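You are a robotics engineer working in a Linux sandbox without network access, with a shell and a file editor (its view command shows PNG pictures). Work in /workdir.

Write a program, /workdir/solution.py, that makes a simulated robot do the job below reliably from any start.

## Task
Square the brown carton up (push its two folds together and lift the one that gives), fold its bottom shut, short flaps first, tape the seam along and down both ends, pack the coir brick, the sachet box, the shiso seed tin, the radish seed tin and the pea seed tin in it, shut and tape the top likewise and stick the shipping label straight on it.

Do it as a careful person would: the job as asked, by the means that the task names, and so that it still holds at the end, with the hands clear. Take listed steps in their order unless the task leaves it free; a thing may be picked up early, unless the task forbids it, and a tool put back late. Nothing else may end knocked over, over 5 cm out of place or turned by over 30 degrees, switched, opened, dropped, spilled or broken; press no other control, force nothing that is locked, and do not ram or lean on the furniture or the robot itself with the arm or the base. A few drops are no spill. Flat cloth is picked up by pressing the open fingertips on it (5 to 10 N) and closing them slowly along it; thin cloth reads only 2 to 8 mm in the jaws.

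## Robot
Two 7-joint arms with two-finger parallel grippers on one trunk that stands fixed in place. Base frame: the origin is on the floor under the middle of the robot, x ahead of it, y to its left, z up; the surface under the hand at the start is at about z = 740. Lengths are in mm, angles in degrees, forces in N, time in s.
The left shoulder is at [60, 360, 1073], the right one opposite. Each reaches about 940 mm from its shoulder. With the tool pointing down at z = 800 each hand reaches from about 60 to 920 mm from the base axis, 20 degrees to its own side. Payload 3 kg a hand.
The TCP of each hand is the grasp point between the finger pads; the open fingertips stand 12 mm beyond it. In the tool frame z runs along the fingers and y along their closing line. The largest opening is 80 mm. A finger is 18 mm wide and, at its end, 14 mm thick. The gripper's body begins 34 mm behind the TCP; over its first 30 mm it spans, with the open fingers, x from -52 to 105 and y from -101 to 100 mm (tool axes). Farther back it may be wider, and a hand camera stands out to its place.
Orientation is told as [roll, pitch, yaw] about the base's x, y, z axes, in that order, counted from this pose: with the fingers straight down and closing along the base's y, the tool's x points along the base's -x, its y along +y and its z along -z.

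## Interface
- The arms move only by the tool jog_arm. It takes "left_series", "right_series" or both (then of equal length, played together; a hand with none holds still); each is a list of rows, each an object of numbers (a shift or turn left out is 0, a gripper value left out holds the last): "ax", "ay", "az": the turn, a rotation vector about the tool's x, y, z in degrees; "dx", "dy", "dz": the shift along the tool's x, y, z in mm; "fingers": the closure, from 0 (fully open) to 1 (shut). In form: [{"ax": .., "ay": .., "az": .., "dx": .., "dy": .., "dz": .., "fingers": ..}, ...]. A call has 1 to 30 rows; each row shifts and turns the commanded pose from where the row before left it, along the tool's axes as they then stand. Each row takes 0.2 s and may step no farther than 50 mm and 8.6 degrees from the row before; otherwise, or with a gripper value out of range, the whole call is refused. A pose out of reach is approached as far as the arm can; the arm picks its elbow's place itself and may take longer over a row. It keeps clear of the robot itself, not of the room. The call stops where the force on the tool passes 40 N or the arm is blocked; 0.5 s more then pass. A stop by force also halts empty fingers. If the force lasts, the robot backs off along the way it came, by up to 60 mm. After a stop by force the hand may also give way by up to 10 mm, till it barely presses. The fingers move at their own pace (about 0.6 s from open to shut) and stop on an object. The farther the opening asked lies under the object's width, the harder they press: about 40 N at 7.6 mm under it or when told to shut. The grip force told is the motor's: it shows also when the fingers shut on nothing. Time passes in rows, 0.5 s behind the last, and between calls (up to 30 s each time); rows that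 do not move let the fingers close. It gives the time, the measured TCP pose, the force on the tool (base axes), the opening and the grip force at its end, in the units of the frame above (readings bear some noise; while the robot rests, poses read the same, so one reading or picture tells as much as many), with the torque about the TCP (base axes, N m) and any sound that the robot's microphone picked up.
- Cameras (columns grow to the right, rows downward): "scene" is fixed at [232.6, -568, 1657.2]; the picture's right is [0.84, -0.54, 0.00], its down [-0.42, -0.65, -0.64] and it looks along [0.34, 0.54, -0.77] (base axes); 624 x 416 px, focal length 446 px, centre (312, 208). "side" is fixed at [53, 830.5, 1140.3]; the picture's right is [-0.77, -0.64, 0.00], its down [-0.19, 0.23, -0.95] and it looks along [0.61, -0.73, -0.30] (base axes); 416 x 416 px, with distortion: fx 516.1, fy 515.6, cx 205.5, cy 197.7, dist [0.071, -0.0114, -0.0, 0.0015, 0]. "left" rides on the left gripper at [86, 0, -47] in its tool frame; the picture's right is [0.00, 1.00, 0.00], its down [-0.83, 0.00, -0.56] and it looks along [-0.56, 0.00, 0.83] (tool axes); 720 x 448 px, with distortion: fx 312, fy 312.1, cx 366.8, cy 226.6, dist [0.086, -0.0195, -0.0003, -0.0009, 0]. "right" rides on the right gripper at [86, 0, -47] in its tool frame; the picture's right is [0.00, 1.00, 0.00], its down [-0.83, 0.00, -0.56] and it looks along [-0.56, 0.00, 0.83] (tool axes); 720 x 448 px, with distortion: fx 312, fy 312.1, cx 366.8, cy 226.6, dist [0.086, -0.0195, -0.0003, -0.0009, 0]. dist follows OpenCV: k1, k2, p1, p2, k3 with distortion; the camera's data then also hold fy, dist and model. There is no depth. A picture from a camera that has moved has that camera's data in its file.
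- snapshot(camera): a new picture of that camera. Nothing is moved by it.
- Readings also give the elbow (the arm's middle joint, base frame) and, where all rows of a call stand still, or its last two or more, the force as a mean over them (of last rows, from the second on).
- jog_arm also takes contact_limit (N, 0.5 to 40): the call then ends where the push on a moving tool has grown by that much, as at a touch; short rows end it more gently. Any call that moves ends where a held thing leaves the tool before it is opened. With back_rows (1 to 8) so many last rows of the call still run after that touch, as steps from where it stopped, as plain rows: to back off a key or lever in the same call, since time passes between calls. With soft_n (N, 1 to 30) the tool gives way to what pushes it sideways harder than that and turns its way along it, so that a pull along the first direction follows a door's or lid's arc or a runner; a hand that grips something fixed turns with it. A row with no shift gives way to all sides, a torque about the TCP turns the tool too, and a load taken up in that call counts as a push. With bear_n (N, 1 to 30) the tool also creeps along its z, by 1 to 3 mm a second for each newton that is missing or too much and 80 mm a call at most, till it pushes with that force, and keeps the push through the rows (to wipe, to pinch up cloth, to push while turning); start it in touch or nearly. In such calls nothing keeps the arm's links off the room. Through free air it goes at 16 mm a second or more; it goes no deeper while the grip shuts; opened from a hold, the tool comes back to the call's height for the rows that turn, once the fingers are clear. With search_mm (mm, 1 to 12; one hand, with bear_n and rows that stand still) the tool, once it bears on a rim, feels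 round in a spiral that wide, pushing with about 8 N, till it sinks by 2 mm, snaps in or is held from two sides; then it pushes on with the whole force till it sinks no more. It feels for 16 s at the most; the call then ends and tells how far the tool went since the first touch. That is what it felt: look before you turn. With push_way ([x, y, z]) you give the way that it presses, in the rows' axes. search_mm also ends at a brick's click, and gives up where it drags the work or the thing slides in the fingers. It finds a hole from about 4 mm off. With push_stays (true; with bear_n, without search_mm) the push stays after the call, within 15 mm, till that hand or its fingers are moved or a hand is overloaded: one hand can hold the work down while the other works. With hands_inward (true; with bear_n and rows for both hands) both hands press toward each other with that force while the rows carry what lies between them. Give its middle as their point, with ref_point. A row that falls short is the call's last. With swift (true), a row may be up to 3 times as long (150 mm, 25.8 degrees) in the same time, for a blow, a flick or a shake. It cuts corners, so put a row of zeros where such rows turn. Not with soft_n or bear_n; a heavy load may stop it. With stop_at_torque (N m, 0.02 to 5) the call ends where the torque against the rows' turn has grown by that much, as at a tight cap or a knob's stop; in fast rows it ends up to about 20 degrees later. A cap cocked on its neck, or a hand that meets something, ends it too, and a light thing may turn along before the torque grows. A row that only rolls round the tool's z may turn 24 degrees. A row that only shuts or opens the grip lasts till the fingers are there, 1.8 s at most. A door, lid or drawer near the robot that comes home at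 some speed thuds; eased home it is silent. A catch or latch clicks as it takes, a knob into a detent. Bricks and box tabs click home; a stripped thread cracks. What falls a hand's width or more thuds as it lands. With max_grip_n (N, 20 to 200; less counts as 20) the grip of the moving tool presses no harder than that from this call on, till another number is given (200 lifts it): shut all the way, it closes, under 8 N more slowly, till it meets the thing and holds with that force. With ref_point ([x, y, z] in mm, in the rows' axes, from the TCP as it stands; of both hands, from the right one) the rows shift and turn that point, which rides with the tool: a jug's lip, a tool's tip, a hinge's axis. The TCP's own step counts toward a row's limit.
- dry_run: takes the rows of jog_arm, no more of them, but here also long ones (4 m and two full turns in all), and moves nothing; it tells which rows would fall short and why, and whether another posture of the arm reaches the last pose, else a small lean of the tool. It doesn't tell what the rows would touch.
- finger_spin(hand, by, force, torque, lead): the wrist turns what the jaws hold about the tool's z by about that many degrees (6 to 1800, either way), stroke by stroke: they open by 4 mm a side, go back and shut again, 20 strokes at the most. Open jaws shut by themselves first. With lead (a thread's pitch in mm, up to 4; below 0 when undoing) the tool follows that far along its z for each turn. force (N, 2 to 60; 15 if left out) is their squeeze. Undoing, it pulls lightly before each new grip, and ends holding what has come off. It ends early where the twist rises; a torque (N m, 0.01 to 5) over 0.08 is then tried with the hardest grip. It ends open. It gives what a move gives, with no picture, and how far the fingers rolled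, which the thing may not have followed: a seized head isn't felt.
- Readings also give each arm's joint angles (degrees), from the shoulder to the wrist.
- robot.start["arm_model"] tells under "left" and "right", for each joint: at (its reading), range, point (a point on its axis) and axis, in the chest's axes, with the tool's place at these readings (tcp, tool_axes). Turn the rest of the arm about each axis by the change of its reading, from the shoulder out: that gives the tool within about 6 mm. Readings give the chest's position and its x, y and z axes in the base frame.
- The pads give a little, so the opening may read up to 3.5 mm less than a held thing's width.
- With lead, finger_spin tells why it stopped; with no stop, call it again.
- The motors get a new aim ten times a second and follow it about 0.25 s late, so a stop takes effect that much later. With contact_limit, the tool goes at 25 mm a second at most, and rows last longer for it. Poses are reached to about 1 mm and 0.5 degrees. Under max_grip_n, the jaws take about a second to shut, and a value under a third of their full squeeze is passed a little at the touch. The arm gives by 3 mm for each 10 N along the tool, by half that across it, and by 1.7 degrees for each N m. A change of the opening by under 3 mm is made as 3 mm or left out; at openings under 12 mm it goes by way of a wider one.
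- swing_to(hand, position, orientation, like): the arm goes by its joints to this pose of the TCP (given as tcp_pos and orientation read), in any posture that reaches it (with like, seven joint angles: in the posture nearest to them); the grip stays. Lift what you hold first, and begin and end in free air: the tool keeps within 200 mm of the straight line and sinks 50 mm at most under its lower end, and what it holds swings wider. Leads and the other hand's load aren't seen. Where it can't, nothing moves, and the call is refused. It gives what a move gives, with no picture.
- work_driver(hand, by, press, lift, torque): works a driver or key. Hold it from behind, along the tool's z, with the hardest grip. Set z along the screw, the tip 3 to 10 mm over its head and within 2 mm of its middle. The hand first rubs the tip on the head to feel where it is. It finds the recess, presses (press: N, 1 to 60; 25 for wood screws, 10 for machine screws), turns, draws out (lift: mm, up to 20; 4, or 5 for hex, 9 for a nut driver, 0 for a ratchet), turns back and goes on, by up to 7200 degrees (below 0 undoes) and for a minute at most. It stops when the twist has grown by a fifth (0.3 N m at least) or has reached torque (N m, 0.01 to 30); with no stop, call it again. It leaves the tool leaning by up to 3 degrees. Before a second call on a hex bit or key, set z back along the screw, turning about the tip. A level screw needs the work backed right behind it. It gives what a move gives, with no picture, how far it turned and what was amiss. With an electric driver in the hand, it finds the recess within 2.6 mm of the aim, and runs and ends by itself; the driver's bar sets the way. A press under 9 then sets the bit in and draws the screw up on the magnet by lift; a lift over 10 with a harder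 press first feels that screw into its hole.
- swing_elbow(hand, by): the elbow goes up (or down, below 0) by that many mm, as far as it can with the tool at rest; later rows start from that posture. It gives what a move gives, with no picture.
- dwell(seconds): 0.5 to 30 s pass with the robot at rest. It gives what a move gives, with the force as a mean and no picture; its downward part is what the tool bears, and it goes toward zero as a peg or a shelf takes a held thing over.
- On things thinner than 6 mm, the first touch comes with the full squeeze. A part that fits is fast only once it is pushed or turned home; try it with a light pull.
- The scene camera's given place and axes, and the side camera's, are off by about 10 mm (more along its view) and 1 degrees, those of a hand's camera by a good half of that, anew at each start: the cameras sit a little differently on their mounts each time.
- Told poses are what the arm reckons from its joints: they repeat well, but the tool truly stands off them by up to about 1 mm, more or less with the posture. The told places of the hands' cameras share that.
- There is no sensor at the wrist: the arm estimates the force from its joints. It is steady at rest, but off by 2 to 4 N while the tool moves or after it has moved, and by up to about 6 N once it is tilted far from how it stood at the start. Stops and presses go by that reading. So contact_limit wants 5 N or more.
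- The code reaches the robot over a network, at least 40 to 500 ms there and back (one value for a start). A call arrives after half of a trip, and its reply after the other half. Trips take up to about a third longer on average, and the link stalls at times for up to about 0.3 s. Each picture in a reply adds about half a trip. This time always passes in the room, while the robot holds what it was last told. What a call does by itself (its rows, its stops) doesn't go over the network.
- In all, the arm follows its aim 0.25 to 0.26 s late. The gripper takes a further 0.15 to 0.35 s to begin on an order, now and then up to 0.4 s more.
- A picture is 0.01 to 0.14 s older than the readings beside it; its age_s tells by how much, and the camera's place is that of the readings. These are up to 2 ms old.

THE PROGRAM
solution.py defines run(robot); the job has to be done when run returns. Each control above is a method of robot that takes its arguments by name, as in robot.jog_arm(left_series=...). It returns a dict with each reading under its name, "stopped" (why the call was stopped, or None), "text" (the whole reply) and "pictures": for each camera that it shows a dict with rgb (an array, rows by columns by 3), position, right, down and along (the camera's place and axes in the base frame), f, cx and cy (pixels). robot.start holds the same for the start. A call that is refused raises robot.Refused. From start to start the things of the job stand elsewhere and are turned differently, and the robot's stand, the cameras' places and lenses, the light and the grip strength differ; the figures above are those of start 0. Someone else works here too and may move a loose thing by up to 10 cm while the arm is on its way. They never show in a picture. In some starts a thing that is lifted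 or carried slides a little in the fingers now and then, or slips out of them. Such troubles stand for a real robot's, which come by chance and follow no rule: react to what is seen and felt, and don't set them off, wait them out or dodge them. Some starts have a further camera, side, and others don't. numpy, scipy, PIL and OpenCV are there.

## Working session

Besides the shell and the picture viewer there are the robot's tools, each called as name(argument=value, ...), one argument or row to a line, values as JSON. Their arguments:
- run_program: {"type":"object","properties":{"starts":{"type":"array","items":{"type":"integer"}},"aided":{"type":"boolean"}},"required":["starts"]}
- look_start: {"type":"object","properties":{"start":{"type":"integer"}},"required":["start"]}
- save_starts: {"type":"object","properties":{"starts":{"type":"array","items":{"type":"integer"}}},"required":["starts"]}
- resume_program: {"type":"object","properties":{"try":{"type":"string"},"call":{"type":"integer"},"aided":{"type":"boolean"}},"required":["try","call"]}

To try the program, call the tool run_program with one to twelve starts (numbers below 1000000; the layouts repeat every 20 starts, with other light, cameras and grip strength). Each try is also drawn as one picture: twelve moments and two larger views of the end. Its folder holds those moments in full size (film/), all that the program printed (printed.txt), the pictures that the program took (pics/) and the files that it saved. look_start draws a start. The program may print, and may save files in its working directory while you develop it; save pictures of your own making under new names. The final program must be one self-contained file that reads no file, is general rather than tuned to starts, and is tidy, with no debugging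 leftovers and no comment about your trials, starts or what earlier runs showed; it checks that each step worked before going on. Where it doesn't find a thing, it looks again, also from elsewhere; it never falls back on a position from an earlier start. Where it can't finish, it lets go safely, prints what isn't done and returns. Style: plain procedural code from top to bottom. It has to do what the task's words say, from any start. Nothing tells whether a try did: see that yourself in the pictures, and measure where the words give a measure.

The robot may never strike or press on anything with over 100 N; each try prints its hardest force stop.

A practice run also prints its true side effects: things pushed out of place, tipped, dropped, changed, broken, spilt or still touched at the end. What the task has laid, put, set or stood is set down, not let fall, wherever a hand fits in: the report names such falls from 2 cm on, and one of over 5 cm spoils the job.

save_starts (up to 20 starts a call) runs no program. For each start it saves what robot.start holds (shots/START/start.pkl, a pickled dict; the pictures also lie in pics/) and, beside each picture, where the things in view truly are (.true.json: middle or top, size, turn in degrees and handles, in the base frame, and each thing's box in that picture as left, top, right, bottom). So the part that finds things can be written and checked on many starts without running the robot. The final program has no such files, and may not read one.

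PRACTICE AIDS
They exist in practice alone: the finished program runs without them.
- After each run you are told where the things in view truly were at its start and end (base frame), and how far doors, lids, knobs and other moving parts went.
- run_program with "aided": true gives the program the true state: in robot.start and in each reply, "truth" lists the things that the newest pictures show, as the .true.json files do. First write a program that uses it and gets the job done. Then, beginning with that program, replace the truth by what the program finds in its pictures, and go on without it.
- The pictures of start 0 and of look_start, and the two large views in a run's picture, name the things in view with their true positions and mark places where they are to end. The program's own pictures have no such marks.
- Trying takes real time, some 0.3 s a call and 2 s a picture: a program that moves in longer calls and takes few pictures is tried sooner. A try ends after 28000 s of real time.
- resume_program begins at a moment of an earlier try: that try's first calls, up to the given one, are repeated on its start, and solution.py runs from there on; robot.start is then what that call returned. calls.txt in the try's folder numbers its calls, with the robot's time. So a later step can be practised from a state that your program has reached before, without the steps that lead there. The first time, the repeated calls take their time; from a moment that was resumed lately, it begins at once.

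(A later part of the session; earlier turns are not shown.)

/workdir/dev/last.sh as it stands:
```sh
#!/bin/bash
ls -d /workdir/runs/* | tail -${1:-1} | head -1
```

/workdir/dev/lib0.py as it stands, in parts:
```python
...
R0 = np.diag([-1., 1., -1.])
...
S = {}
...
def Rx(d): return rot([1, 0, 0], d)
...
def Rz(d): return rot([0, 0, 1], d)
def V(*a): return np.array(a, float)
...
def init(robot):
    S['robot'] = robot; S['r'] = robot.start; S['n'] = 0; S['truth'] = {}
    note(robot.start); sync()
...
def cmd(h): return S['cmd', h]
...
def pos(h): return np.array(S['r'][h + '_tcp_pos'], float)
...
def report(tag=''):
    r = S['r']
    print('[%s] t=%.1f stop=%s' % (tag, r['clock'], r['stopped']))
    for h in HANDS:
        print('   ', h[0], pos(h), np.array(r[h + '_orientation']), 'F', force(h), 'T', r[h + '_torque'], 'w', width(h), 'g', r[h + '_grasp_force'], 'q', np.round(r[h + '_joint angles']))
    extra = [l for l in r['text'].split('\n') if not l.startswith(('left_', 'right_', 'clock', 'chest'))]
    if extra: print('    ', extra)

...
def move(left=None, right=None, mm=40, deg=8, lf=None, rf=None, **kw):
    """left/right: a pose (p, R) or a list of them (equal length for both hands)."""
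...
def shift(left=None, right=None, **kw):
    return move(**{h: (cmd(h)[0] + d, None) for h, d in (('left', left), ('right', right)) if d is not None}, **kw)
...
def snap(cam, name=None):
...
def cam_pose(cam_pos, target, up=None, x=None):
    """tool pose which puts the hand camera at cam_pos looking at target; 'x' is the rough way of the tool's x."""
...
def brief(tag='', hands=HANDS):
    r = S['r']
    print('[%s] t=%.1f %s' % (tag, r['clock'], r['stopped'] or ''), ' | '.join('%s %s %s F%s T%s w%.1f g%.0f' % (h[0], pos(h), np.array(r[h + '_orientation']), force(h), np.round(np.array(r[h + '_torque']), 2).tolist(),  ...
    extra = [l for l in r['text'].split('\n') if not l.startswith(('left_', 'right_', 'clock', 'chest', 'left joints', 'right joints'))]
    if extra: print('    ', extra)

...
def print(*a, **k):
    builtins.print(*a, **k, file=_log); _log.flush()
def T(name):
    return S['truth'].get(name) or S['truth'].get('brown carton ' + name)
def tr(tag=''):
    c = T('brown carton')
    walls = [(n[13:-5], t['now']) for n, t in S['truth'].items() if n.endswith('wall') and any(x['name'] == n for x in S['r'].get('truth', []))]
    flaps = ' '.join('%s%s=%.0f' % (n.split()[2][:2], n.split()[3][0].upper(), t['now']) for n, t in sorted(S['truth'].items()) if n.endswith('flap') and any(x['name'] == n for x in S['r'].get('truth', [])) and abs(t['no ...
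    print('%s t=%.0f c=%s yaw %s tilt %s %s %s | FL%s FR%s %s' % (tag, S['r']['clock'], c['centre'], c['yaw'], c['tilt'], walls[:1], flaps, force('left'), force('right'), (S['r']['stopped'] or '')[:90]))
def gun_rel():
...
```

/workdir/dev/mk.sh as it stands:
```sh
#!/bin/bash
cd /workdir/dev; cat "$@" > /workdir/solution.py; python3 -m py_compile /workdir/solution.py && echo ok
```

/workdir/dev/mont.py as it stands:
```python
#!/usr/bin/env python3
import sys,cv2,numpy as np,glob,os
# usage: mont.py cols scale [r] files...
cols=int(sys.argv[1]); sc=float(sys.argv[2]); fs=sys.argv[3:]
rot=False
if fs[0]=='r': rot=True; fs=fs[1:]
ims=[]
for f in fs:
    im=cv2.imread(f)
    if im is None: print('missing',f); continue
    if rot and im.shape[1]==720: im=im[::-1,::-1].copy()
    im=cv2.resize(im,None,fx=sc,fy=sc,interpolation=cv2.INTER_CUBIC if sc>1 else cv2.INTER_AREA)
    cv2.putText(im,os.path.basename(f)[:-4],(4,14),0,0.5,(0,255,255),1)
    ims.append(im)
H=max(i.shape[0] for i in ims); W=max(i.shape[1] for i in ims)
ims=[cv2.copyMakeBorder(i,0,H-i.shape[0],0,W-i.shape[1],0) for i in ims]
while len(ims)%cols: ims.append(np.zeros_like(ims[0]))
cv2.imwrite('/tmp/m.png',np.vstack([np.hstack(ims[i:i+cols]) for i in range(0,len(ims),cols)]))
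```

View /tmp/m.png

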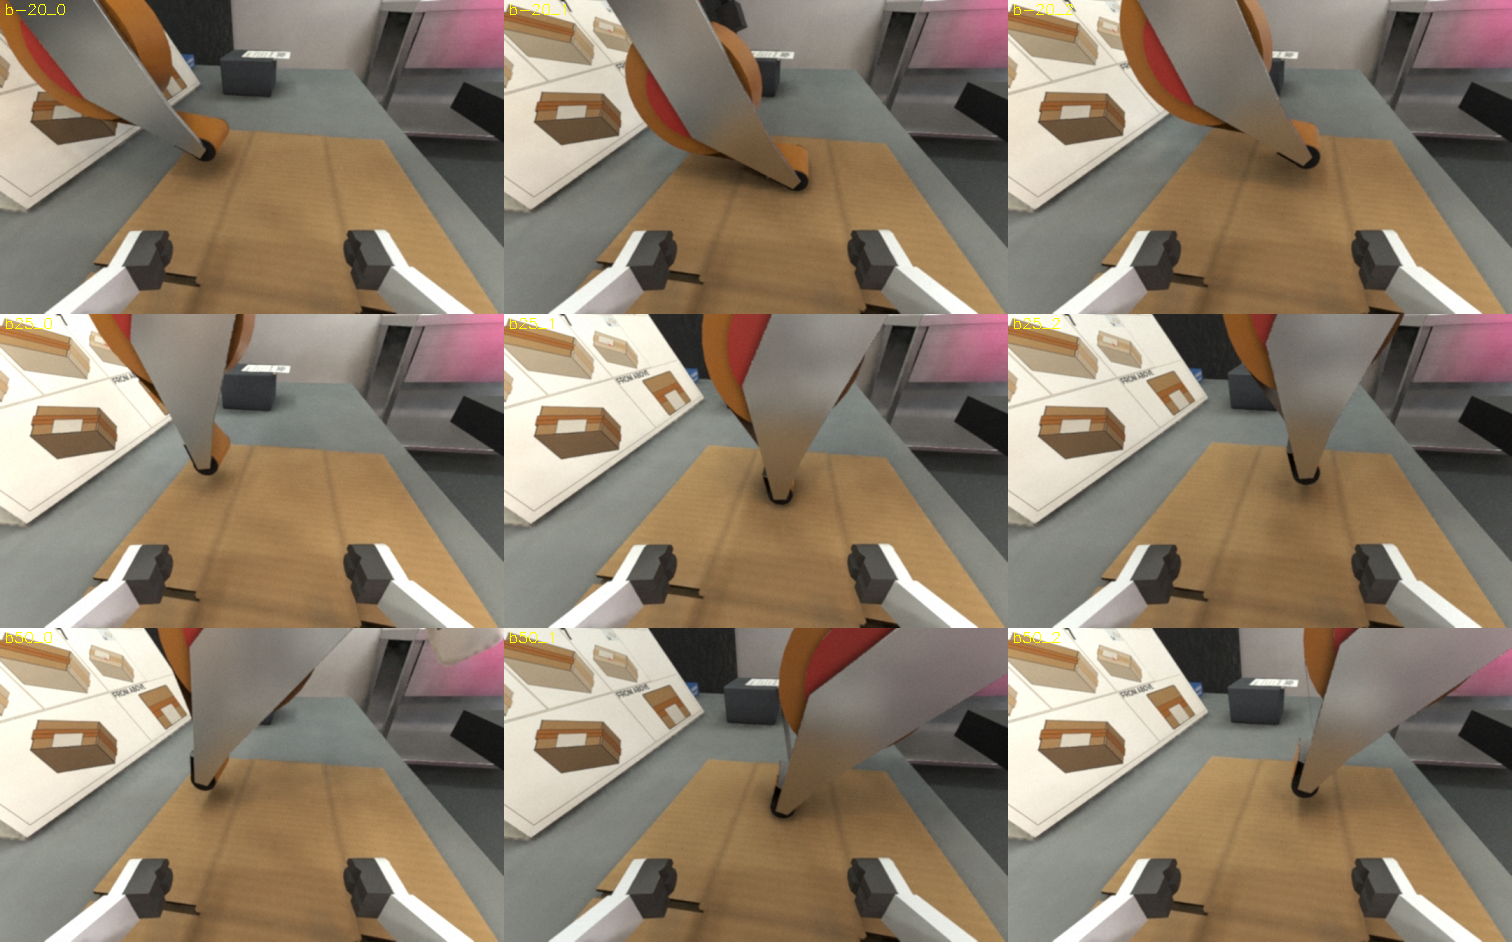

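```bash
cd /workdir/dev; cat >> lib0.py <<'EOF'
def place(R, on_tool, at):
    return (np.array(at, float) - R @ np.array(on_tool, float), R)
def cosd(a): return np.cos(np.radians(a))
def sind(a): return np.sin(np.radians(a))
def parts():
    for t in S['r'].get('truth', []):
        if 'carton' in t['name']: print('   ', t['name'][13:], {k: v for k, v in t.items() if k in ('centre', 'top', 'yaw', 'tilt', 'now', 'pivot', 'axis', 'size')})
EOF
cat > e10.py <<'EOF'
def run(robot):
    init(robot)
    c = T('brown carton')
    C = Rz(c['yaw'] + 90); o = V(c['centre'][0], c['centre'][1], 740)
    W = lambda x, y, z: o + C @ V(x, y, z)
    def L(th, sq=None, up=0):
        s = np.interp(th, [10, 42], [0, 130])
        t = np.interp(th, [20, 70], [0, 37])
        zc = np.interp(th, [0, 25, 70], [7, 4, -12])
        if sq is None: sq = np.interp(th, [0, 5, 12, 20, 30], [6, 6, 5, 3, 0])
        return place(C @ Rx(t) @ Rz(-90) @ R0, V(-9, 0, zc), W(0, s - 110 + 220 * cosd(th) + 1 + 2 * sind(th) - sq, 7 + 220 * sind(th) + up))
    def Rr(th, sq=4, up=0):
        s = np.interp(th, [10, 42], [0, 130])
        t = np.interp(th, [40, 72], [-3, 22])
        return place(C @ Rx(t) @ Rz(90) @ R0, V(-9, 0, 12), W(0, s - 258 + np.interp(th, [0, 12, 30, 70], [sq, sq, 0, -3]), 3 + max(0, 18 * sind(t)) + up))
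    move(left=L(0, -10, 150), right=Rr(0, -7, 150), lf=0.4, rf=0.4); report()
    move(left=L(0, -10), right=Rr(0, -7), mm=25); brief('down')
    snap('scene')
    move(left=L(0), right=Rr(0), mm=3); tr('pushed')
    last = 0
    for th in (5, 12, 20, 30, 40, 50, 60, 70, 75):
        a = np.linspace(last, th, 4)[1:]; last = th
        move(left=[L(t) for t in a], right=[Rr(t) for t in a], mm=12); tr('th %d' % th)
    snap('side', 'side1'); snap('scene', 'a0'); report()
    move(left=L(75, up=-3)); tr('down')
    move(right=(cmd('right')[0] + C @ V(0, -40, 100), None)); tr('right away')
    move(right=cam_pose(W(-300, -100, 200), W(0, -50, 100), x=[0, 0, 1])); snap('right', 'r0'); report()
    for th in (85, 95, 105, 115, 122):
        a = np.linspace(last, th, 4)[1:]; last = th
        move(left=[L(t, up=-3) for t in a], mm=12); tr('th %d' % th)
    snap('right', 'r1'); snap('side', 'side2'); snap('scene', 'a1'); report()
    for th in (110, 100, 90, 80):
        a = np.linspace(last, th, 4)[1:]; last = th
        move(left=[L(t, up=2) for t in a], mm=12); tr('th %d' % th)
    shift(left=C @ V(0, 20, 60)); snap('scene', 'a2'); tr('free'); parts()
    robot.dwell(seconds=10); snap('right', 'r2'); tr(); parts()
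EOF
./mk.sh lib0.py e10.py
```

```text
ok
```

run_program(
  starts=[16],
  aided=true,
)

```text
start 16: the program ran to its end; ended at 65 s after 35 calls; force stops 1, the hardest at 40 N; side effects: none; picture: runs/014_start16/film.png
truly, at the start (base frame, mm): brown carton middle [560.0, 105.0, 742.0], turned -90.0 degrees; coir brick middle [514.0, 429.0, 763.0], turned 44.0 degrees; brown carton inside top [515.0, 105.0, 818.0], turned -90.0 degrees; sachet box middle [606.0, 323.0, 761.0], turned 37.0 degrees; shiso seed tin middle [691.0, 368.0, 766.0], turned 33.0 degrees; radish seed tin middle [631.0, 438.0, 766.0], turned 43.0 degrees; pea seed tin middle [571.0, 507.0, 766.0], turned 53.0 degrees; shipping label middle [622.0, -400.0, 815.0], turned -90.0 degrees; brown carton back bottom flap middle [471.0, -45.0, 751.0], turned to 0.0 degrees (shut 90.0, open 0.0); brown carton right bottom flap middle [475.0, -80.0, 744.0], turned to -0.0 degrees (shut 90.0, open 0.0); brown carton back wall middle [560.0, -45.0, 751.0], turned to 178.0 degrees (shut 90.0, open 0.0); brown carton right wall middle [560.0, -80.0, 744.0], turned to 2.0 degrees (shut 90.0, open 0.0); picking board middle [595.0, 406.0, 743.0], turned 41.0 degrees; brown carton back top flap middle [649.0, -45.0, 751.0], turned to 0.0 degrees (shut 90.0, open 0.0); brown carton right top flap middle [645.0, -80.0, 744.0], turned to -0.0 degrees (shut 90.0, open 0.0); brown carton front bottom flap middle [471.0, 105.0, 742.0], turned to 0.0 degrees (shut 90.0, open 0.0)
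truly, at the end (base frame, mm): brown carton middle [569.0, 238.0, 747.0], turned -92.0 degrees; coir brick middle [514.0, 429.0, 763.0], turned 44.0 degrees; brown carton inside top [523.0, 237.0, 824.0], turned -92.0 degrees; sachet box middle [603.0, 383.0, 761.0], turned 63.0 degrees; shiso seed tin middle [691.0, 368.0, 766.0], turned 33.0 degrees; radish seed tin middle [631.0, 438.0, 766.0], turned 43.0 degrees; pea seed tin middle [571.0, 507.0, 766.0], turned 53.0 degrees; shipping label middle [622.0, -400.0, 815.0], turned -90.0 degrees; brown carton right bottom flap middle [476.0, 56.0, 742.0], turned to 0.3 degrees (shut 90.0, open 0.0); brown carton back bottom flap middle [474.0, 91.0, 750.0], turned to 0.0 degrees (shut 90.0, open 0.0); brown carton right wall middle [561.0, 53.0, 742.0], turned to 2.0 degrees (shut 90.0, open 0.0); brown carton back wall middle [563.0, 88.0, 750.0], turned to 178.0 degrees (shut 90.0, open 0.0); brown carton left wall middle [570.0, 273.0, 755.0], turned to 2.0 degrees (shut 90.0, open 0.0); brown carton left bottom flap middle [485.0, 276.0, 755.0], turned to 0.1 degrees (shut 90.0, open 0.0); brown carton front bottom flap middle [480.0, 241.0, 747.0], turned to -0.1 degrees (shut 90.0, open 0.0); brown carton left top flap middle [655.0, 269.0, 756.0], turned to 0.2 degrees (shut 90.0, open 0.0)
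truly, parts that move: brown carton back bottom flap turns from 90 (shut) to 0 (open) degrees: 0 at the start, 0 to 0 on the way, 0 at the end; brown carton right bottom flap turns from 90 (shut) to 0 (open) degrees: -0 at the start, -0 to 0.3 on the way, 0.3 at the end; brown carton back wall turns from 90 (shut) to 0 (open) degrees: 178 at the start, 178 to 178 on the way, 178 at the end; brown carton right wall turns from 90 (shut) to 0 (open) degrees: 2 at the start, 2 to 2 on the way, 2 at the end; brown carton back top flap turns from 90 (shut) to 0 (open) degrees: 0 at the start, 0 to 0 on the way, 0 at the end; brown carton right top flap turns from 90 (shut) to 0 (open) degrees: -0 at the start, -0 to -0 on the way, -0 at the end; brown carton front bottom flap turns from 90 (shut) to 0 (open) degrees: 0 at the start, -0.1 to 0 on the way, -0.1 at the end; brown carton left wall turns from 90 (shut) to 0 (open) degrees: 2 at the start, 2 to 2 on the way, 2 at the end
```

```bash
cd $(/workdir/dev/last.sh); cat log.txt; ../../dev/mont.py 3 0.7 a0.png a1.png a2.png r0.png r1.png r2.png
```

```text
[] t=3.1 stop=None
    l [559.8 234.4 903.7] [ -0.2   0.1 -90.2] F [0.1 1.2 1.2] T [0.02, 0.13, 0.12] w 48.1 g 0.1 q [  4.  10.  10. 134.  -3.  37. -74.]
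    r [ 560.2 -168.   904.7] [ 0.3  3.  90.1] F [-0.8 -0.5  0.1] T [0.25, -0.23, 0.01] w 48.1 g 0.0 q [ 19.  13.   3. 129.  -5.  40. -65.]
     ["left joints allow a turn about the tool's z of: [140.0, -200.0]", "right joints allow a turn about the tool's z of: [190.0, -150.0]"]
[down] t=5.2  l [560.7 234.1 754.5] [ -0.1   0.  -89.9] F[ 0.8 -0.4  1.4] T[0.09, 0.12, -0.01] w48.1 g0 | r [ 560.5 -169.1  755.9] [ 0.   3.  89.9] F[ 0.2 -1.   2.2] T[0.25, -0.11, 0.13] w48.1 g0
pushed t=8 c=[560.0, 105.0, 742.0] yaw -90.0 tilt 0 [('back', 178.0)]  | FL[ 1.1 13.9  1.4] FR[  0.6 -12.9   2. ] 
th 5 t=9 c=[560.0, 104.0, 754.0] yaw -90.0 tilt 3 [('back', 178.0)]  | FL[ 0.6 13.5 -1.2] FR[  0.  -13.3  -0.1] 
th 12 t=11 c=[560.0, 112.0, 770.0] yaw -90.0 tilt 7 [('back', 178.0)]  | FL[ 2.  11.4 -0.1] FR[  0.1 -13.1  -2.6] 
th 20 t=13 c=[560.0, 139.0, 791.0] yaw -90.0 tilt 11 [('back', 178.0)]  | FL[ 1.1 11.4  1.5] FR[  0.4 -14.7  -1.7] 
th 30 t=15 c=[560.0, 154.0, 802.0] yaw -90.0 tilt 14 [('back', 178.0)]  | FL[0.4 0.9 1.2] FR[-0.1 -2.6 -1.3] stopped in row 5 (right hand): the force on the tool passed its limit at 40 N (the reading
th 40 t=17 c=[568.0, 230.0, 747.0] yaw -92.0 tilt 2 [('back', 178.0)]  | FL[ 1.3 -0.5  0.7] FR[ 0.9 -0.8 -0.1] 
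th 50 t=19 c=[569.0, 238.0, 747.0] yaw -92.0 tilt 2 [('back', 178.0)]  | FL[2.1 0.2 0.1] FR[ 1.   0.6 -1.6] 
th 60 t=20 c=[569.0, 238.0, 747.0] yaw -92.0 tilt 2 [('back', 178.0)]  | FL[ 0.4 -0.3  1.7] FR[0.8 0.7 0.6] 
th 70 t=22 c=[569.0, 238.0, 747.0] yaw -92.0 tilt 2 [('back', 178.0)]  | FL[0.6 1.2 0.9] FR[-1.9 -0.5  1.1] 
th 75 t=23 c=[569.0, 238.0, 747.0] yaw -92.0 tilt 2 [('back', 178.0)]  | FL[0.2 1.2 0.8] FR[-0.3 -1.1  1.5] 
[] t=23.1 stop=None
    l [559.3 199.7 955.5] [  0.4  37.  -89.7] F [0.2 1.2 0.8] T [0.06, -0.14, -0.03] w 48.1 g 0.0 q [ 21.  14.   7. 118. -36.  71. -42.]
    r [559.9 -38.9 757.4] [  0.  -21.9  90. ] F [-0.3 -1.1  1.5] T [0.15, 0.07, -0.13] w 48.1 g 0.1 q [  1.  42.  29. 122.   7.  11. -75.]
     ["left joints allow a turn about the tool's z of: [170.0, -160.0]", "right joints allow a turn about the tool's z of: [230.0, -180.0]", 'stops so far: 1, the hardest at 40 N']
down t=26 c=[569.0, 238.0, 747.0] yaw -92.0 tilt 2 [('back', 178.0)]  | FL[0.5 0.9 1.9] FR[-0.3 -1.1  1.5] 
right away t=27 c=[569.0, 238.0, 747.0] yaw -92.0 tilt 2 [('back', 178.0)]  | FL[0.5 0.9 1.6] FR[-0.2  0.   0.6] 
[] t=31.6 stop=None
    l [559.8 199.4 952.4] [  0.4  37.  -89.7] F [0.9 0.3 2.2] T [0.1, -0.08, 0.07] w 48.1 g 0.0 q [ 21.  15.   7. 118. -36.  71. -42.]
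    r [327.7  16.7 870. ] [-179.6   74.3    9.9] F [0.1 2.2 0.5] T [-0.04, 0.27, -0.37] w 48.1 g 0.1 q [119.  43. -33. 142. -96.  84.   3.]
     ["right joints allow a turn about the tool's z of: [110.0, -210.0]", 'stops so far: 1, the hardest at 40 N']
th 85 t=34 c=[569.0, 238.0, 747.0] yaw -92.0 tilt 2 [('back', 178.0)]  | FL[0.5 0.1 1.1] FR[-0.2  2.   0.4] 
th 95 t=36 c=[569.0, 238.0, 747.0] yaw -92.0 tilt 2 [('back', 178.0)]  | FL[-0.4  1.4  2.2] FR[-0.2  2.1  0.5] 
th 105 t=38 c=[569.0, 238.0, 747.0] yaw -92.0 tilt 2 [('back', 178.0)]  | FL[0.8 1.5 3.1] FR[-0.3  2.2  0.4] 
th 115 t=40 c=[569.0, 238.0, 747.0] yaw -92.0 tilt 2 [('back', 178.0)]  | FL[0.7 0.  1.8] FR[-0.3  2.2  0.4] 
th 122 t=42 c=[569.0, 238.0, 747.0] yaw -92.0 tilt 2 [('back', 178.0)]  | FL[0.8 1.  2.5] FR[-0.2  2.1  0.5] 
[] t=42.0 stop=None
    l [559.4  25.7 926.6] [  0.4  37.  -89.6] F [0.8 1.  2.5] T [-0.05, 0.02, 0.04] w 48.1 g 0.1 q [ 32.  34.  12.  92. -33.  84. -34.]
    r [327.9  16.6 870. ] [-179.2   74.3   10.3] F [-0.2  2.1  0.5] T [-0.05, 0.29, -0.36] w 48.1 g 0.0 q [119.  43. -33. 142. -95.  84.   3.]
     ["left joints allow a turn about the tool's z of: [180.0, -160.0]", 'stops so far: 1, the hardest at 40 N']
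th 110 t=46 c=[569.0, 238.0, 747.0] yaw -92.0 tilt 2 [('back', 178.0)]  | FL[ 0.2 -1.5  0. ] FR[-0.6  2.6  0.7] 
th 100 t=48 c=[569.0, 238.0, 747.0] yaw -92.0 tilt 2 [('back', 178.0)]  | FL[ 1.5 -1.3  1. ] FR[-0.5  2.5  0.6] 
th 90 t=50 c=[569.0, 238.0, 747.0] yaw -92.0 tilt 2 [('back', 178.0)]  | FL[-0.2  0.   1.4] FR[-0.5  2.4  0.7] 
th 80 t=52 c=[569.0, 238.0, 747.0] yaw -92.0 tilt 2 [('back', 178.0)]  | FL[ 0.3 -1.5  2.2] FR[-0.5  2.4  0.6] 
free t=53 c=[569.0, 238.0, 747.0] yaw -92.0 tilt 2 [('back', 178.0)]  | FL[1.4 0.1 0.5] FR[-0.8  2.6  0.8] 
     {'centre': [569.0, 238.0, 747.0], 'size': [220.0, 101.0, 4.0], 'yaw': -92.0, 'tilt': 2}
    inside {'top': [523.0, 237.0, 824.0], 'size': [208.0, 138.0], 'yaw': -92.0}
    right bottom flap {'centre': [476.0, 56.0, 742.0], 'axis': [0.04, 1.0, 0.01], 'pivot': [514.0, 55.0, 742.0], 'now': 0.3}
    back bottom flap {'centre': [474.0, 91.0, 750.0], 'axis': [-0.04, -1.0, -0.04], 'pivot': [512.0, 90.0, 750.0], 'now': 0.0}
    right wall {'centre': [561.0, 53.0, 742.0], 'axis': [-1.0, 0.04, -0.01], 'pivot': [564.0, 128.0, 745.0], 'now': 2.0}
    back wall {'centre': [563.0, 88.0, 750.0], 'axis': [-1.0, 0.04, -0.01], 'pivot': [558.0, -22.0, 744.0], 'now': 178.0}
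    left wall {'centre': [570.0, 273.0, 755.0], 'axis': [-1.0, 0.04, -0.01], 'pivot': [567.0, 198.0, 753.0], 'now': 2.0}
    left bottom flap {'centre': [485.0, 276.0, 755.0], 'axis': [-0.04, -1.0, -0.01], 'pivot': [523.0, 275.0, 755.0], 'now': 0.1}
    front bottom flap {'centre': [480.0, 241.0, 747.0], 'axis': [0.04, 1.0, 0.04], 'pivot': [518.0, 240.0, 747.0], 'now': -0.1}
    left top flap {'centre': [655.0, 269.0, 756.0], 'axis': [0.04, 1.0, 0.01], 'pivot': [617.0, 271.0, 756.0], 'now': 0.2}
 t=53 c=[569.0, 238.0, 747.0] yaw -92.0 tilt 2 [('back', 178.0)]  | FL[1.4 0.1 0.5] FR[-0.8  2.6  0.8] 
     {'centre': [569.0, 238.0, 747.0], 'size': [220.0, 101.0, 4.0], 'yaw': -92.0, 'tilt': 2}
    inside {'top': [523.0, 237.0, 824.0], 'size': [208.0, 138.0], 'yaw': -92.0}
    right bottom flap {'centre': [476.0, 56.0, 742.0], 'axis': [0.04, 1.0, 0.01], 'pivot': [514.0, 55.0, 742.0], 'now': 0.3}
    back bottom flap {'centre': [474.0, 91.0, 750.0], 'axis': [-0.04, -1.0, -0.04], 'pivot': [512.0, 90.0, 750.0], 'now': 0.0}
    right wall {'centre': [561.0, 53.0, 742.0], 'axis': [-1.0, 0.04, -0.01], 'pivot': [564.0, 128.0, 745.0], 'now': 2.0}
    back wall {'centre': [563.0, 88.0, 750.0], 'axis': [-1.0, 0.04, -0.01], 'pivot': [558.0, -22.0, 744.0], 'now': 178.0}
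    left wall {'centre': [570.0, 273.0, 755.0], 'axis': [-1.0, 0.04, -0.01], 'pivot': [567.0, 198.0, 753.0], 'now': 2.0}
    left bottom flap {'centre': [485.0, 276.0, 755.0], 'axis': [-0.04, -1.0, -0.01], 'pivot': [523.0, 275.0, 755.0], 'now': 0.1}
    front bottom flap {'centre': [480.0, 241.0, 747.0], 'axis': [0.04, 1.0, 0.04], 'pivot': [518.0, 240.0, 747.0], 'now': -0.1}
    left top flap {'centre': [655.0, 269.0, 756.0], 'axis': [0.04, 1.0, 0.01], 'pivot': [617.0, 271.0, 756.0], 'now': 0.2}
```

View /tmp/m.png

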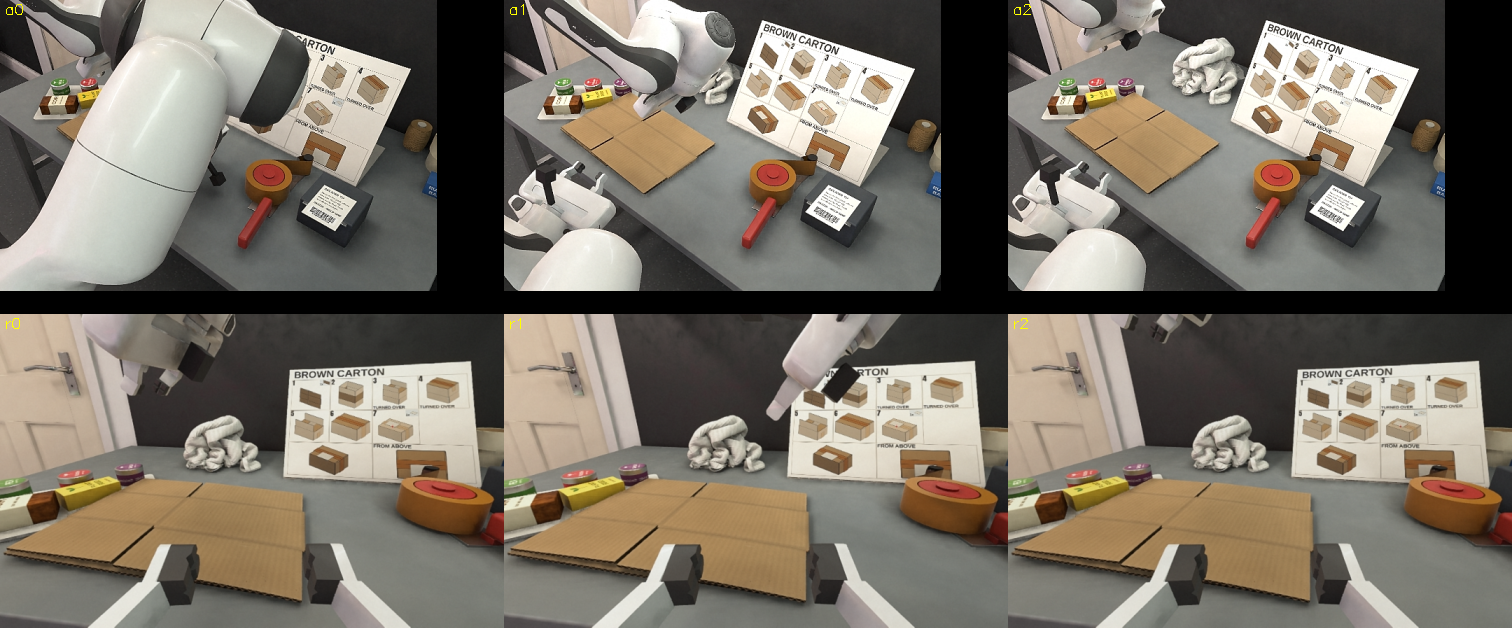

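```bash
cd /workdir/dev; cat ../runs/014_start16/calls.txt | head -12; sed -i "s/(S\['r'\]\['stopped'\] or '')\[:90\]/(S['r']['stopped'] or '')[:400]/" lib0.py
cat > sq0.py <<'EOF'
def frames():
    global C, o, W
    c = T('brown carton')
    C = Rz(c['yaw'] + 90); o = V(c['centre'][0], c['centre'][1], 740)
    W = lambda x, y, z: o + C @ V(x, y, z)
def L(th, sq=None, up=0):
    s = np.interp(th, [20, 45], [0, 130])
    t = np.interp(th, [20, 70], [0, 37])
    zc = np.interp(th, [0, 25, 70], [7, 2, -12])
    if sq is None: sq = np.interp(th, [0, 5, 12, 20, 30], [9, 9, 7, 3, 0])
    return place(C @ Rx(t) @ Rz(-90) @ R0, V(-9, 0, zc), W(0, s - 110 + 220 * cosd(th) + 1 + 2 * sind(th) - sq, 7 + 220 * sind(th) + up))
def Rr(th, sq=7, up=0):
    s = np.interp(th, [20, 45], [0, 130])
    t = np.interp(th, [42, 72], [-3, 22])
    return place(C @ Rx(t) @ Rz(90) @ R0, V(-9, 0, 12), W(0, s - 258 + np.interp(th, [0, 5, 20, 70], [sq, sq, 0, -3]), 3 + max(0, 18 * sind(t)) + up))
EOF
cat > e11.py <<'EOF'
def run(robot):
    init(robot); frames()
    move(left=L(0, -10, 150), right=Rr(0, -7, 150), lf=0.4, rf=0.4)
    move(left=L(0, -10), right=Rr(0, -7), mm=25); brief('down')
    snap('scene')
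    move(left=L(0, 4), right=Rr(0, 2), mm=3); tr('pushed')
    move(left=L(0, 4, 18), mm=3); tr('lifted')
    for k in range(1, 9):
        move(left=L(0, 4 + k, 18), right=Rr(0, 2 + k), mm=3); tr('sq %d' % k); print(C.T @ (pos('left') - o), C.T @ (pos('right') - o))
EOF
./mk.sh lib0.py sq0.py e11.py
```

```text
1 3.1 s jog_arm
2 5.2 s jog_arm
3 5.5 s snapshot
4 7.7 s jog_arm
5 9.3 s jog_arm
6 11.0 s jog_arm
7 13.0 s jog_arm
8 14.7 s jog_arm
9 17.2 s jog_arm
10 18.7 s jog_arm
11 20.1 s jog_arm
12 21.6 s jog_arm
ok
```

run_program(
  starts=[16,3],
  aided=true,
)

```text
start 16: the program ran to its end; ended at 19 s after 13 calls; force stops 0; side effects: kit carton is still touched; kit carton right is still touched; kit carton back is still touched; kit carton left is still touched; picture: runs/015_start16/film.png
truly, at the start (base frame, mm): brown carton middle [560.0, 105.0, 742.0], turned -90.0 degrees; coir brick middle [514.0, 429.0, 763.0], turned 44.0 degrees; brown carton inside top [515.0, 105.0, 818.0], turned -90.0 degrees; sachet box middle [606.0, 323.0, 761.0], turned 37.0 degrees; shiso seed tin middle [691.0, 368.0, 766.0], turned 33.0 degrees; radish seed tin middle [631.0, 438.0, 766.0], turned 43.0 degrees; pea seed tin middle [571.0, 507.0, 766.0], turned 53.0 degrees; shipping label middle [622.0, -400.0, 815.0], turned -90.0 degrees; brown carton back bottom flap middle [471.0, -45.0, 751.0], turned to 0.0 degrees (shut 90.0, open 0.0); brown carton right bottom flap middle [475.0, -80.0, 744.0], turned to -0.0 degrees (shut 90.0, open 0.0); brown carton back wall middle [560.0, -45.0, 751.0], turned to 178.0 degrees (shut 90.0, open 0.0); brown carton right wall middle [560.0, -80.0, 744.0], turned to 2.0 degrees (shut 90.0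, open 0.0); picking board middle [595.0, 406.0, 743.0], turned 41.0 degrees; brown carton back top flap middle [649.0, -45.0, 751.0], turned to 0.0 degrees (shut 90.0, open 0.0); brown carton right top flap middle [645.0, -80.0, 744.0], turned to -0.0 degrees (shut 90.0, open 0.0); brown carton front bottom flap middle [471.0, 105.0, 742.0], turned to 0.0 degrees (shut 90.0, open 0.0)
truly, at the end (base frame, mm): brown carton middle [560.0, 105.0, 750.0], turned -90.0 degrees; coir brick middle [514.0, 429.0, 763.0], turned 44.0 degrees; brown carton inside top [516.0, 99.0, 827.0], turned -90.0 degrees; sachet box middle [606.0, 323.0, 761.0], turned 37.0 degrees; shiso seed tin middle [691.0, 368.0, 766.0], turned 33.0 degrees; radish seed tin middle [631.0, 438.0, 766.0], turned 43.0 degrees; pea seed tin middle [571.0, 507.0, 766.0], turned 53.0 degrees; shipping label middle [622.0, -400.0, 815.0], turned -90.0 degrees; brown carton left wall middle [560.0, 140.0, 763.0], turned to 5.4 degrees (shut 90.0, open 0.0); brown carton right wall middle [560.0, -80.0, 743.0], turned to 5.4 degrees (shut 90.0, open 0.0); red tape gun middle [606.0, -254.0, 769.0], turned 10.0 degrees; brown carton back wall middle [560.0, -45.0, 757.0], turned to 174.6 degrees (shut 90.0, open 0.0); brown carton left bottom flap middle [475.0, 140.0, 764.0], turned to 0.0 degrees (shut 90.0, open 0.0); brown carton right bottom flap middle [476.0, -80.0, 744.0], turned to -0.0 degrees (shut 90.0, open 0.0); brown carton left top flap middle [645.0, 140.0, 763.0], turned to 0.0 degrees (shut 90.0, open 0.0); brown carton right top flap middle [645.0, -80.0, 743.0], turned to 0.1 degrees (shut 90.0, open 0.0)
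truly, parts that move: brown carton back bottom flap turns from 90 (shut) to 0 (open) degrees: 0 at the start, 0 to 0 on the way, 0 at the end; brown carton right bottom flap turns from 90 (shut) to 0 (open) degrees: -0 at the start, -0 to -0 on the way, -0 at the end; brown carton back wall turns from 90 (shut) to 0 (open) degrees: 178 at the start, 174 to 178 on the way, 174.6 at the end; brown carton right wall turns from 90 (shut) to 0 (open) degrees: 2 at the start, 2 to 5.4 on the way, 5.4 at the end; brown carton back top flap turns from 90 (shut) to 0 (open) degrees: 0 at the start, 0 to 0 on the way, 0 at the end; brown carton right top flap turns from 90 (shut) to 0 (open) degrees: -0 at the start, -0 to 0.1 on the way, 0.1 at the end; brown carton front bottom flap turns from 90 (shut) to 0 (open) degrees: 0 at the start, 0 to 0 on the way, 0 at the end; brown carton left wall turns from 90 (shut) to 0 (open) degrees: 2 at the start, 2 to 6 on the way, 5.4 at the end

start 3: the program ran to its end; ended at 17 s after 13 calls; force stops 0; side effects: kit carton is still touched; kit carton right is still touched; kit carton back is still touched; kit carton left is still touched; picture: runs/015_start3/film.png
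truly, at the start (base frame, mm): brown carton middle [587.0, 50.0, 742.0], turned -88.0 degrees; coir brick middle [619.0, 257.0, 763.0], turned -178.0 degrees; brown carton inside top [542.0, 48.0, 818.0], turned -88.0 degrees; sachet box middle [622.0, 397.0, 761.0], turned 175.0 degrees; shiso seed tin middle [528.0, 421.0, 766.0], turned 171.0 degrees; radish seed tin middle [526.0, 329.0, 766.0], turned -179.0 degrees; pea seed tin middle [525.0, 237.0, 766.0], turned -169.0 degrees; shipping label middle [662.0, -518.0, 815.0], turned -82.0 degrees; brown carton back bottom flap middle [504.0, -103.0, 751.0], turned to 0.0 degrees (shut 90.0, open 0.0); brown carton right bottom flap middle [510.0, -138.0, 744.0], turned to -0.0 degrees (shut 90.0, open 0.0); brown carton back wall middle [593.0, -100.0, 751.0], turned to 178.0 degrees (shut 90.0, open 0.0); brown carton back top flap middle [682.0, -96.0, 751.0], turned to 0.0 degrees (shut 90.0, open 0.0); brown carton front bottom flap middle [498.0, 47.0, 742.0], turned to 0.0 degrees (shut 90.0, open 0.0); brown carton left bottom flap middle [501.0, 82.0, 748.0], turned to 0.0 degrees (shut 90.0, open 0.0); brown carton left wall middle [585.0, 85.0, 748.0], turned to 2.0 degrees (shut 90.0, open 0.0); brown carton front top flap middle [676.0, 54.0, 742.0], turned to 0.0 degrees (shut 90.0, open 0.0)
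truly, at the end (base frame, mm): brown carton middle [587.0, 50.0, 750.0], turned -88.0 degrees; coir brick middle [619.0, 257.0, 763.0], turned -178.0 degrees; brown carton inside top [543.0, 42.0, 827.0], turned -88.0 degrees; sachet box middle [622.0, 397.0, 761.0], turned 175.0 degrees; shiso seed tin middle [528.0, 420.0, 766.0], turned 171.0 degrees; radish seed tin middle [527.0, 328.0, 766.0], turned -179.0 degrees; pea seed tin middle [525.0, 236.0, 766.0], turned -169.0 degrees; shipping label middle [662.0, -518.0, 815.0], turned -82.0 degrees; brown carton left wall middle [586.0, 84.0, 764.0], turned to 5.8 degrees (shut 90.0, open 0.0); brown carton right wall middle [595.0, -135.0, 744.0], turned to 5.8 degrees (shut 90.0, open 0.0); brown carton back wall middle [593.0, -100.0, 758.0], turned to 174.2 degrees (shut 90.0, open 0.0); brown carton left top flap middle [671.0, 88.0, 764.0], turned to 0.0 degrees (shut 90.0, open 0.0); brown carton right bottom flap middle [510.0, -138.0, 744.0], turned to -0.0 degrees (shut 90.0, open 0.0); brown carton left bottom flap middle [501.0, 81.0, 764.0], turned to 0.0 degrees (shut 90.0, open 0.0); brown carton right top flap middle [680.0, -132.0, 744.0], turned to 0.2 degrees (shut 90.0, open 0.0); red tape gun middle [651.0, -331.0, 769.0], turned 13.0 degrees
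truly, parts that move: brown carton back bottom flap turns from 90 (shut) to 0 (open) degrees: 0 at the start, 0 to 0 on the way, 0 at the end; brown carton right bottom flap turns from 90 (shut) to 0 (open) degrees: -0 at the start, -0 to -0 on the way, -0 at the end; brown carton back wall turns from 90 (shut) to 0 (open) degrees: 178 at the start, 174.1 to 178 on the way, 174.2 at the end; brown carton back top flap turns from 90 (shut) to 0 (open) degrees: 0 at the start, 0 to 0 on the way, 0 at the end; brown carton front bottom flap turns from 90 (shut) to 0 (open) degrees: 0 at the start, 0 to 0 on the way, 0 at the end; brown carton left bottom flap turns from 90 (shut) to 0 (open) degrees: 0 at the start, 0 to 0 on the way, 0 at the end; brown carton left wall turns from 90 (shut) to 0 (open) degrees: 2 at the start, 2 to 5.9 on the way, 5.8 at the end; brown carton front top flap turns from 90 (shut) to 0 (open) degrees: 0 at the start, 0 to 0 on the way, 0 at the end
```

```bash
cd /workdir/runs; for d in $(ls -d * | tail -2); do echo $d; cat $d/log.txt; done
```

```text
015_start16
[down] t=5.2  l [560.7 234.1 754.5] [ -0.1   0.  -89.9] F[ 0.8 -0.4  1.4] T[0.09, 0.12, -0.01] w48.1 g0 | r [ 560.5 -169.1  755.9] [ 0.   3.  89.9] F[ 0.2 -1.   2.2] T[0.25, -0.11, 0.13] w48.1 g0
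pushed t=8 c=[560.0, 106.0, 742.0] yaw -90.0 tilt 0 [('back', 178.0)]  | FL[ 1.4 10.3  2.9] FR[ 0.1 -9.1  0.9] 
lifted t=10 c=[560.0, 105.0, 753.0] yaw -90.0 tilt 3 [('back', 178.0)]  | FL[ 0.  9. -1.] FR[ 0.7 -9.2 -0.5] 
sq 1 t=11 c=[560.0, 105.0, 753.0] yaw -90.0 tilt 3 [('back', 178.0)]  | FL[ 0.6 11.  -0.8] FR[  1.  -11.2  -1.1] 
[  0.1 118.   31.8] [   0.1 -268.3   14.2]
sq 2 t=12 c=[560.0, 105.0, 753.0] yaw -90.0 tilt 3 [('back', 178.0)]  | FL[ 0.3 12.6 -0.4] FR[  0.8 -13.3  -0.3] 
[  0.3 118.   31.2] [   0.4 -268.1   13.6]
sq 3 t=13 c=[560.0, 105.0, 753.0] yaw -90.0 tilt 3 [('back', 178.0)]  | FL[ 0.8 14.  -0.3] FR[  0.8 -14.5  -0.8] 
[  0.3 118.1  31.1] [   0.3 -268.    14. ]
sq 4 t=14 c=[560.0, 105.0, 753.0] yaw -90.0 tilt 3 [('back', 178.0)]  | FL[ 0.9 15.6 -0.4] FR[  1.2 -15.7  -0.7] 
[  0.5 118.   31.3] [  -0.3 -268.    13.4]
sq 5 t=15 c=[560.0, 105.0, 750.0] yaw -90.0 tilt 4 [('back', 174.1)]  | FL[ 0.8 17.8 -0.2] FR[  0.7 -18.6  -0.3] 
[  0.2 117.5  31.7] [   0.1 -268.2   13.7]
sq 6 t=16 c=[560.0, 105.0, 750.0] yaw -90.0 tilt 4 [('back', 174.0)]  | FL[ 0.7 19.8  0.3] FR[  0.1 -21.    0.4] 
[ -0.1 117.6  31.7] [   0.6 -268.2   14.2]
sq 7 t=17 c=[560.0, 105.0, 750.0] yaw -90.0 tilt 4 [('back', 174.6)]  | FL[ 0.5 21.7  0.5] FR[  0.8 -22.7   0.4] 
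[  0.1 117.6  30.9] [   0.1 -268.3   13.3]
sq 8 t=19 c=[560.0, 105.0, 750.0] yaw -90.0 tilt 4 [('back', 174.6)]  | FL[ 1.2 24.7  0.6] FR[  1.3 -24.9  -0.2] 
[  0.3 117.5  30.9] [   0.2 -268.4   13.2]
015_start3
[down] t=5.0  l [582.9 179.  758. ] [  0.7   0.2 -87.9] F[-3.9  0.8 11.7] T[0.03, -0.3, 0.15] w47.4 g0 | r [ 596.9 -224.   755.2] [ 0.   2.8 92. ] F[-0.2  1.6 -0.4] T[-0.23, -0.15, 0.05] w48.0 g0
pushed t=7 c=[588.0, 50.0, 742.0] yaw -88.0 tilt 0 [('back', 178.0)]  | FL[0.2 8.5 2.8] FR[ 0.9 -7.2 -0.8] 
lifted t=9 c=[587.0, 50.0, 753.0] yaw -88.0 tilt 3 [('back', 178.0)]  | FL[ 1.4  7.4 -1.9] FR[ 1.2 -6.7 -2. ] 
sq 1 t=10 c=[587.0, 50.0, 754.0] yaw -88.0 tilt 3 [('back', 178.0)]  | FL[ 0.9  9.4 -1.7] FR[ 1.2 -7.9 -2.2] 
[  0.8 118.4  30.9] [   0.1 -268.    14.8]
sq 2 t=11 c=[587.0, 50.0, 753.0] yaw -88.0 tilt 3 [('back', 178.0)]  | FL[ 0.7 11.7 -0.4] FR[  1.5 -10.1  -2.3] 
[  0.8 118.2  30.3] [   0.  -268.2   14.9]
sq 3 t=12 c=[587.0, 50.0, 753.0] yaw -88.0 tilt 3 [('back', 178.0)]  | FL[ 0.4 13.6 -0.3] FR[  1.9 -12.3  -2.6] 
[  0.7 118.1  30.3] [   0.3 -268.3   14.9]
sq 4 t=13 c=[587.0, 50.0, 753.0] yaw -88.0 tilt 3 [('back', 178.0)]  | FL[ 0.5 14.4 -0.3] FR[  1.3 -12.7  -2.4] 
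[  0.7 118.4  30.4] [   0.5 -267.9   14.7]
sq 5 t=14 c=[587.0, 50.0, 753.0] yaw -88.0 tilt 3 [('back', 178.0)]  | FL[-0.1 17.6 -0.5] FR[  1.6 -15.9  -1.7] 
[  1.  118.1  30.4] [  -0.3 -268.1   14.3]
sq 6 t=15 c=[587.0, 50.0, 750.0] yaw -88.0 tilt 4 [('back', 174.3)]  | FL[-0.4 18.1 -0.8] FR[  1.  -16.6  -1.7] 
[  1.  118.   30.3] [  -0.2 -267.9   14. ]
sq 7 t=16 c=[588.0, 50.0, 750.0] yaw -88.0 tilt 4 [('back', 174.1)]  | FL[-0.5 20.6 -0.9] FR[  1.2 -19.1  -1.2] 
[  1.1 117.9  30.4] [   0.1 -267.9   14.3]
sq 8 t=16 c=[587.0, 50.0, 750.0] yaw -88.0 tilt 4 [('back', 174.2)]  | FL[-0.1 22.1 -0.9] FR[  1.1 -21.4  -1.2] 
[  0.8 117.9  30.4] [   0.6 -267.8   13.8]
```

```bash
cd /workdir/dev; cat > sq0.py <<'EOF'
def frames():
    global C, o, W
    c = T('brown carton')
    C = Rz(c['yaw'] + 90); o = V(c['centre'][0], c['centre'][1], 740)
    W = lambda x, y, z: o + C @ V(x, y, z)
def SQ(th): return np.interp(th, [0, 6, 12, 20, 30, 45], [14, 14, 9, 5, 3, 1])
def L(th, sq=None, up=0):
    s = np.interp(th, [20, 45], [0, 130])
    t = np.interp(th, [20, 70], [0, 37])
    zc = np.interp(th, [0, 25, 70], [7, 2, -12])
    if sq is None: sq = SQ(th)
    return place(C @ Rx(t) @ Rz(-90) @ R0, V(-9, 0, zc), W(0, s - 111 + 220 * cosd(th) + 2 * sind(th) - sq, 7 + 220 * sind(th) + up))
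def Rr(th, sq=None, up=0):
    s = np.interp(th, [20, 45], [0, 130])
    t = np.interp(th, [42, 72], [-3, 22])
    if sq is None: sq = SQ(th)
    return place(C @ Rx(t) @ Rz(90) @ R0, V(-9, 0, 12), W(0, s - 259 + sq - 3 * sind(th), 3 + max(0, 18 * sind(t)) + up))
EOF
cat > e10.py <<'EOF'
def run(robot):
    init(robot); frames()
    move(left=L(0, -10, 150), right=Rr(0, -7, 150), lf=0.4, rf=0.4)
    move(left=L(0, -10), right=Rr(0, -7), mm=25)
    snap('scene')
    move(left=L(0), right=Rr(0), mm=3); tr('pushed')
    last = 0
    for th in (5, 12, 20, 30, 40, 50, 60, 70, 75):
        a = np.linspace(last, th, 4)[1:]; last = th
        move(left=[L(t) for t in a], right=[Rr(t) for t in a], mm=12); tr('th %d' % th)
    snap('side', 'side1'); snap('scene', 'a0')
    move(left=L(75, up=-3)); tr('down')
    move(right=(cmd('right')[0] + C @ V(0, -40, 100), None)); tr('right away')
    move(right=cam_pose(W(-300, -100, 200), W(0, -50, 100), x=[0, 0, 1])); snap('right', 'r0')
    for th in (85, 95, 105, 115, 122):
        a = np.linspace(last, th, 4)[1:]; last = th
        move(left=[L(t, up=-3) for t in a], mm=12); tr('th %d' % th)
    snap('right', 'r1'); snap('side', 'side2'); snap('scene', 'a1')
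    for th in (110, 100, 90, 80):
        a = np.linspace(last, th, 4)[1:]; last = th
        move(left=[L(t, up=2) for t in a], mm=12); tr('th %d' % th)
    shift(left=C @ V(0, 20, 60)); snap('scene', 'a2'); tr('free')
    robot.dwell(seconds=10); snap('right', 'r2'); tr(); parts()
EOF
./mk.sh lib0.py sq0.py e10.py
```

```text
ok
```

run_program(
  starts=[16],
  aided=true,
)

```text
start 16: the program ran to its end; ended at 65 s after 35 calls; force stops 4, the hardest at 43 N; side effects: none; picture: runs/016_start16/film.png
truly, at the start (base frame, mm): brown carton middle [560.0, 105.0, 742.0], turned -90.0 degrees; coir brick middle [514.0, 429.0, 763.0], turned 44.0 degrees; brown carton inside top [515.0, 105.0, 818.0], turned -90.0 degrees; sachet box middle [606.0, 323.0, 761.0], turned 37.0 degrees; shiso seed tin middle [691.0, 368.0, 766.0], turned 33.0 degrees; radish seed tin middle [631.0, 438.0, 766.0], turned 43.0 degrees; pea seed tin middle [571.0, 507.0, 766.0], turned 53.0 degrees; shipping label middle [622.0, -400.0, 815.0], turned -90.0 degrees; brown carton back bottom flap middle [471.0, -45.0, 751.0], turned to 0.0 degrees (shut 90.0, open 0.0); brown carton right bottom flap middle [475.0, -80.0, 744.0], turned to -0.0 degrees (shut 90.0, open 0.0); brown carton back wall middle [560.0, -45.0, 751.0], turned to 178.0 degrees (shut 90.0, open 0.0); brown carton right wall middle [560.0, -80.0, 744.0], turned to 2.0 degrees (shut 90.0, open 0.0); picking board middle [595.0, 406.0, 743.0], turned 41.0 degrees; brown carton back top flap middle [649.0, -45.0, 751.0], turned to 0.0 degrees (shut 90.0, open 0.0); brown carton right top flap middle [645.0, -80.0, 744.0], turned to -0.0 degrees (shut 90.0, open 0.0); brown carton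 front bottom flap middle [471.0, 105.0, 742.0], turned to 0.0 degrees (shut 90.0, open 0.0)
truly, at the end (base frame, mm): brown carton middle [568.0, 172.0, 745.0], turned -106.0 degrees; coir brick middle [514.0, 429.0, 763.0], turned 44.0 degrees; brown carton inside top [524.0, 182.0, 822.0], turned -106.0 degrees; sachet box middle [606.0, 323.0, 761.0], turned 37.0 degrees; shiso seed tin middle [691.0, 368.0, 766.0], turned 33.0 degrees; radish seed tin middle [631.0, 438.0, 766.0], turned 43.0 degrees; pea seed tin middle [571.0, 507.0, 766.0], turned 53.0 degrees; shipping label middle [622.0, -400.0, 815.0], turned -90.0 degrees; brown carton right wall middle [520.0, 6.0, 786.0], turned to 37.5 degrees (shut 90.0, open 0.0); brown carton right bottom flap middle [438.0, 30.0, 786.0], turned to 0.1 degrees (shut 90.0, open 0.0); brown carton back wall middle [534.0, 54.0, 836.0], turned to 142.5 degrees (shut 90.0, open 0.0); brown carton right top flap middle [602.0, -17.0, 786.0], turned to 1.2 degrees (shut 90.0, open 0.0); brown carton back bottom flap middle [449.0, 79.0, 836.0], turned to -0.0 degrees (shut 90.0, open 0.0); brown carton back top flap middle [619.0, 30.0, 836.0], turned to -0.0 degrees (shut 90.0, open 0.0); brown carton left wall middle [582.0, 220.0, 796.0], turned to 37.5 degrees (shut 90.0, open 0.0); red tape gun middle [606.0, -253.0, 769.0], turned 9.0 degrees
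truly, parts that move: brown carton back bottom flap turns from 90 (shut) to 0 (open) degrees: 0 at the start, 0 to 0 on the way, -0 at the end; brown carton right bottom flap turns from 90 (shut) to 0 (open) degrees: -0 at the start, -0 to 0.1 on the way, 0.1 at the end; brown carton back wall turns from 90 (shut) to 0 (open) degrees: 178 at the start, 84.7 to 178 on the way, 142.5 at the end; brown carton right wall turns from 90 (shut) to 0 (open) degrees: 2 at the start, 2 to 95.3 on the way, 37.5 at the end; brown carton back top flap turns from 90 (shut) to 0 (open) degrees: 0 at the start, 0 to 0 on the way, -0 at the end; brown carton right top flap turns from 90 (shut) to 0 (open) degrees: -0 at the start, -0 to 1.3 on the way, 1.2 at the end; brown carton front bottom flap turns from 90 (shut) to 0 (open) degrees: 0 at the start, 0 to 0 on the way, 0 at the end; brown carton left wall turns from 90 (shut) to 0 (open) degrees: 2 at the start, 2 to 95.3 on the way, 37.5 at the end
```

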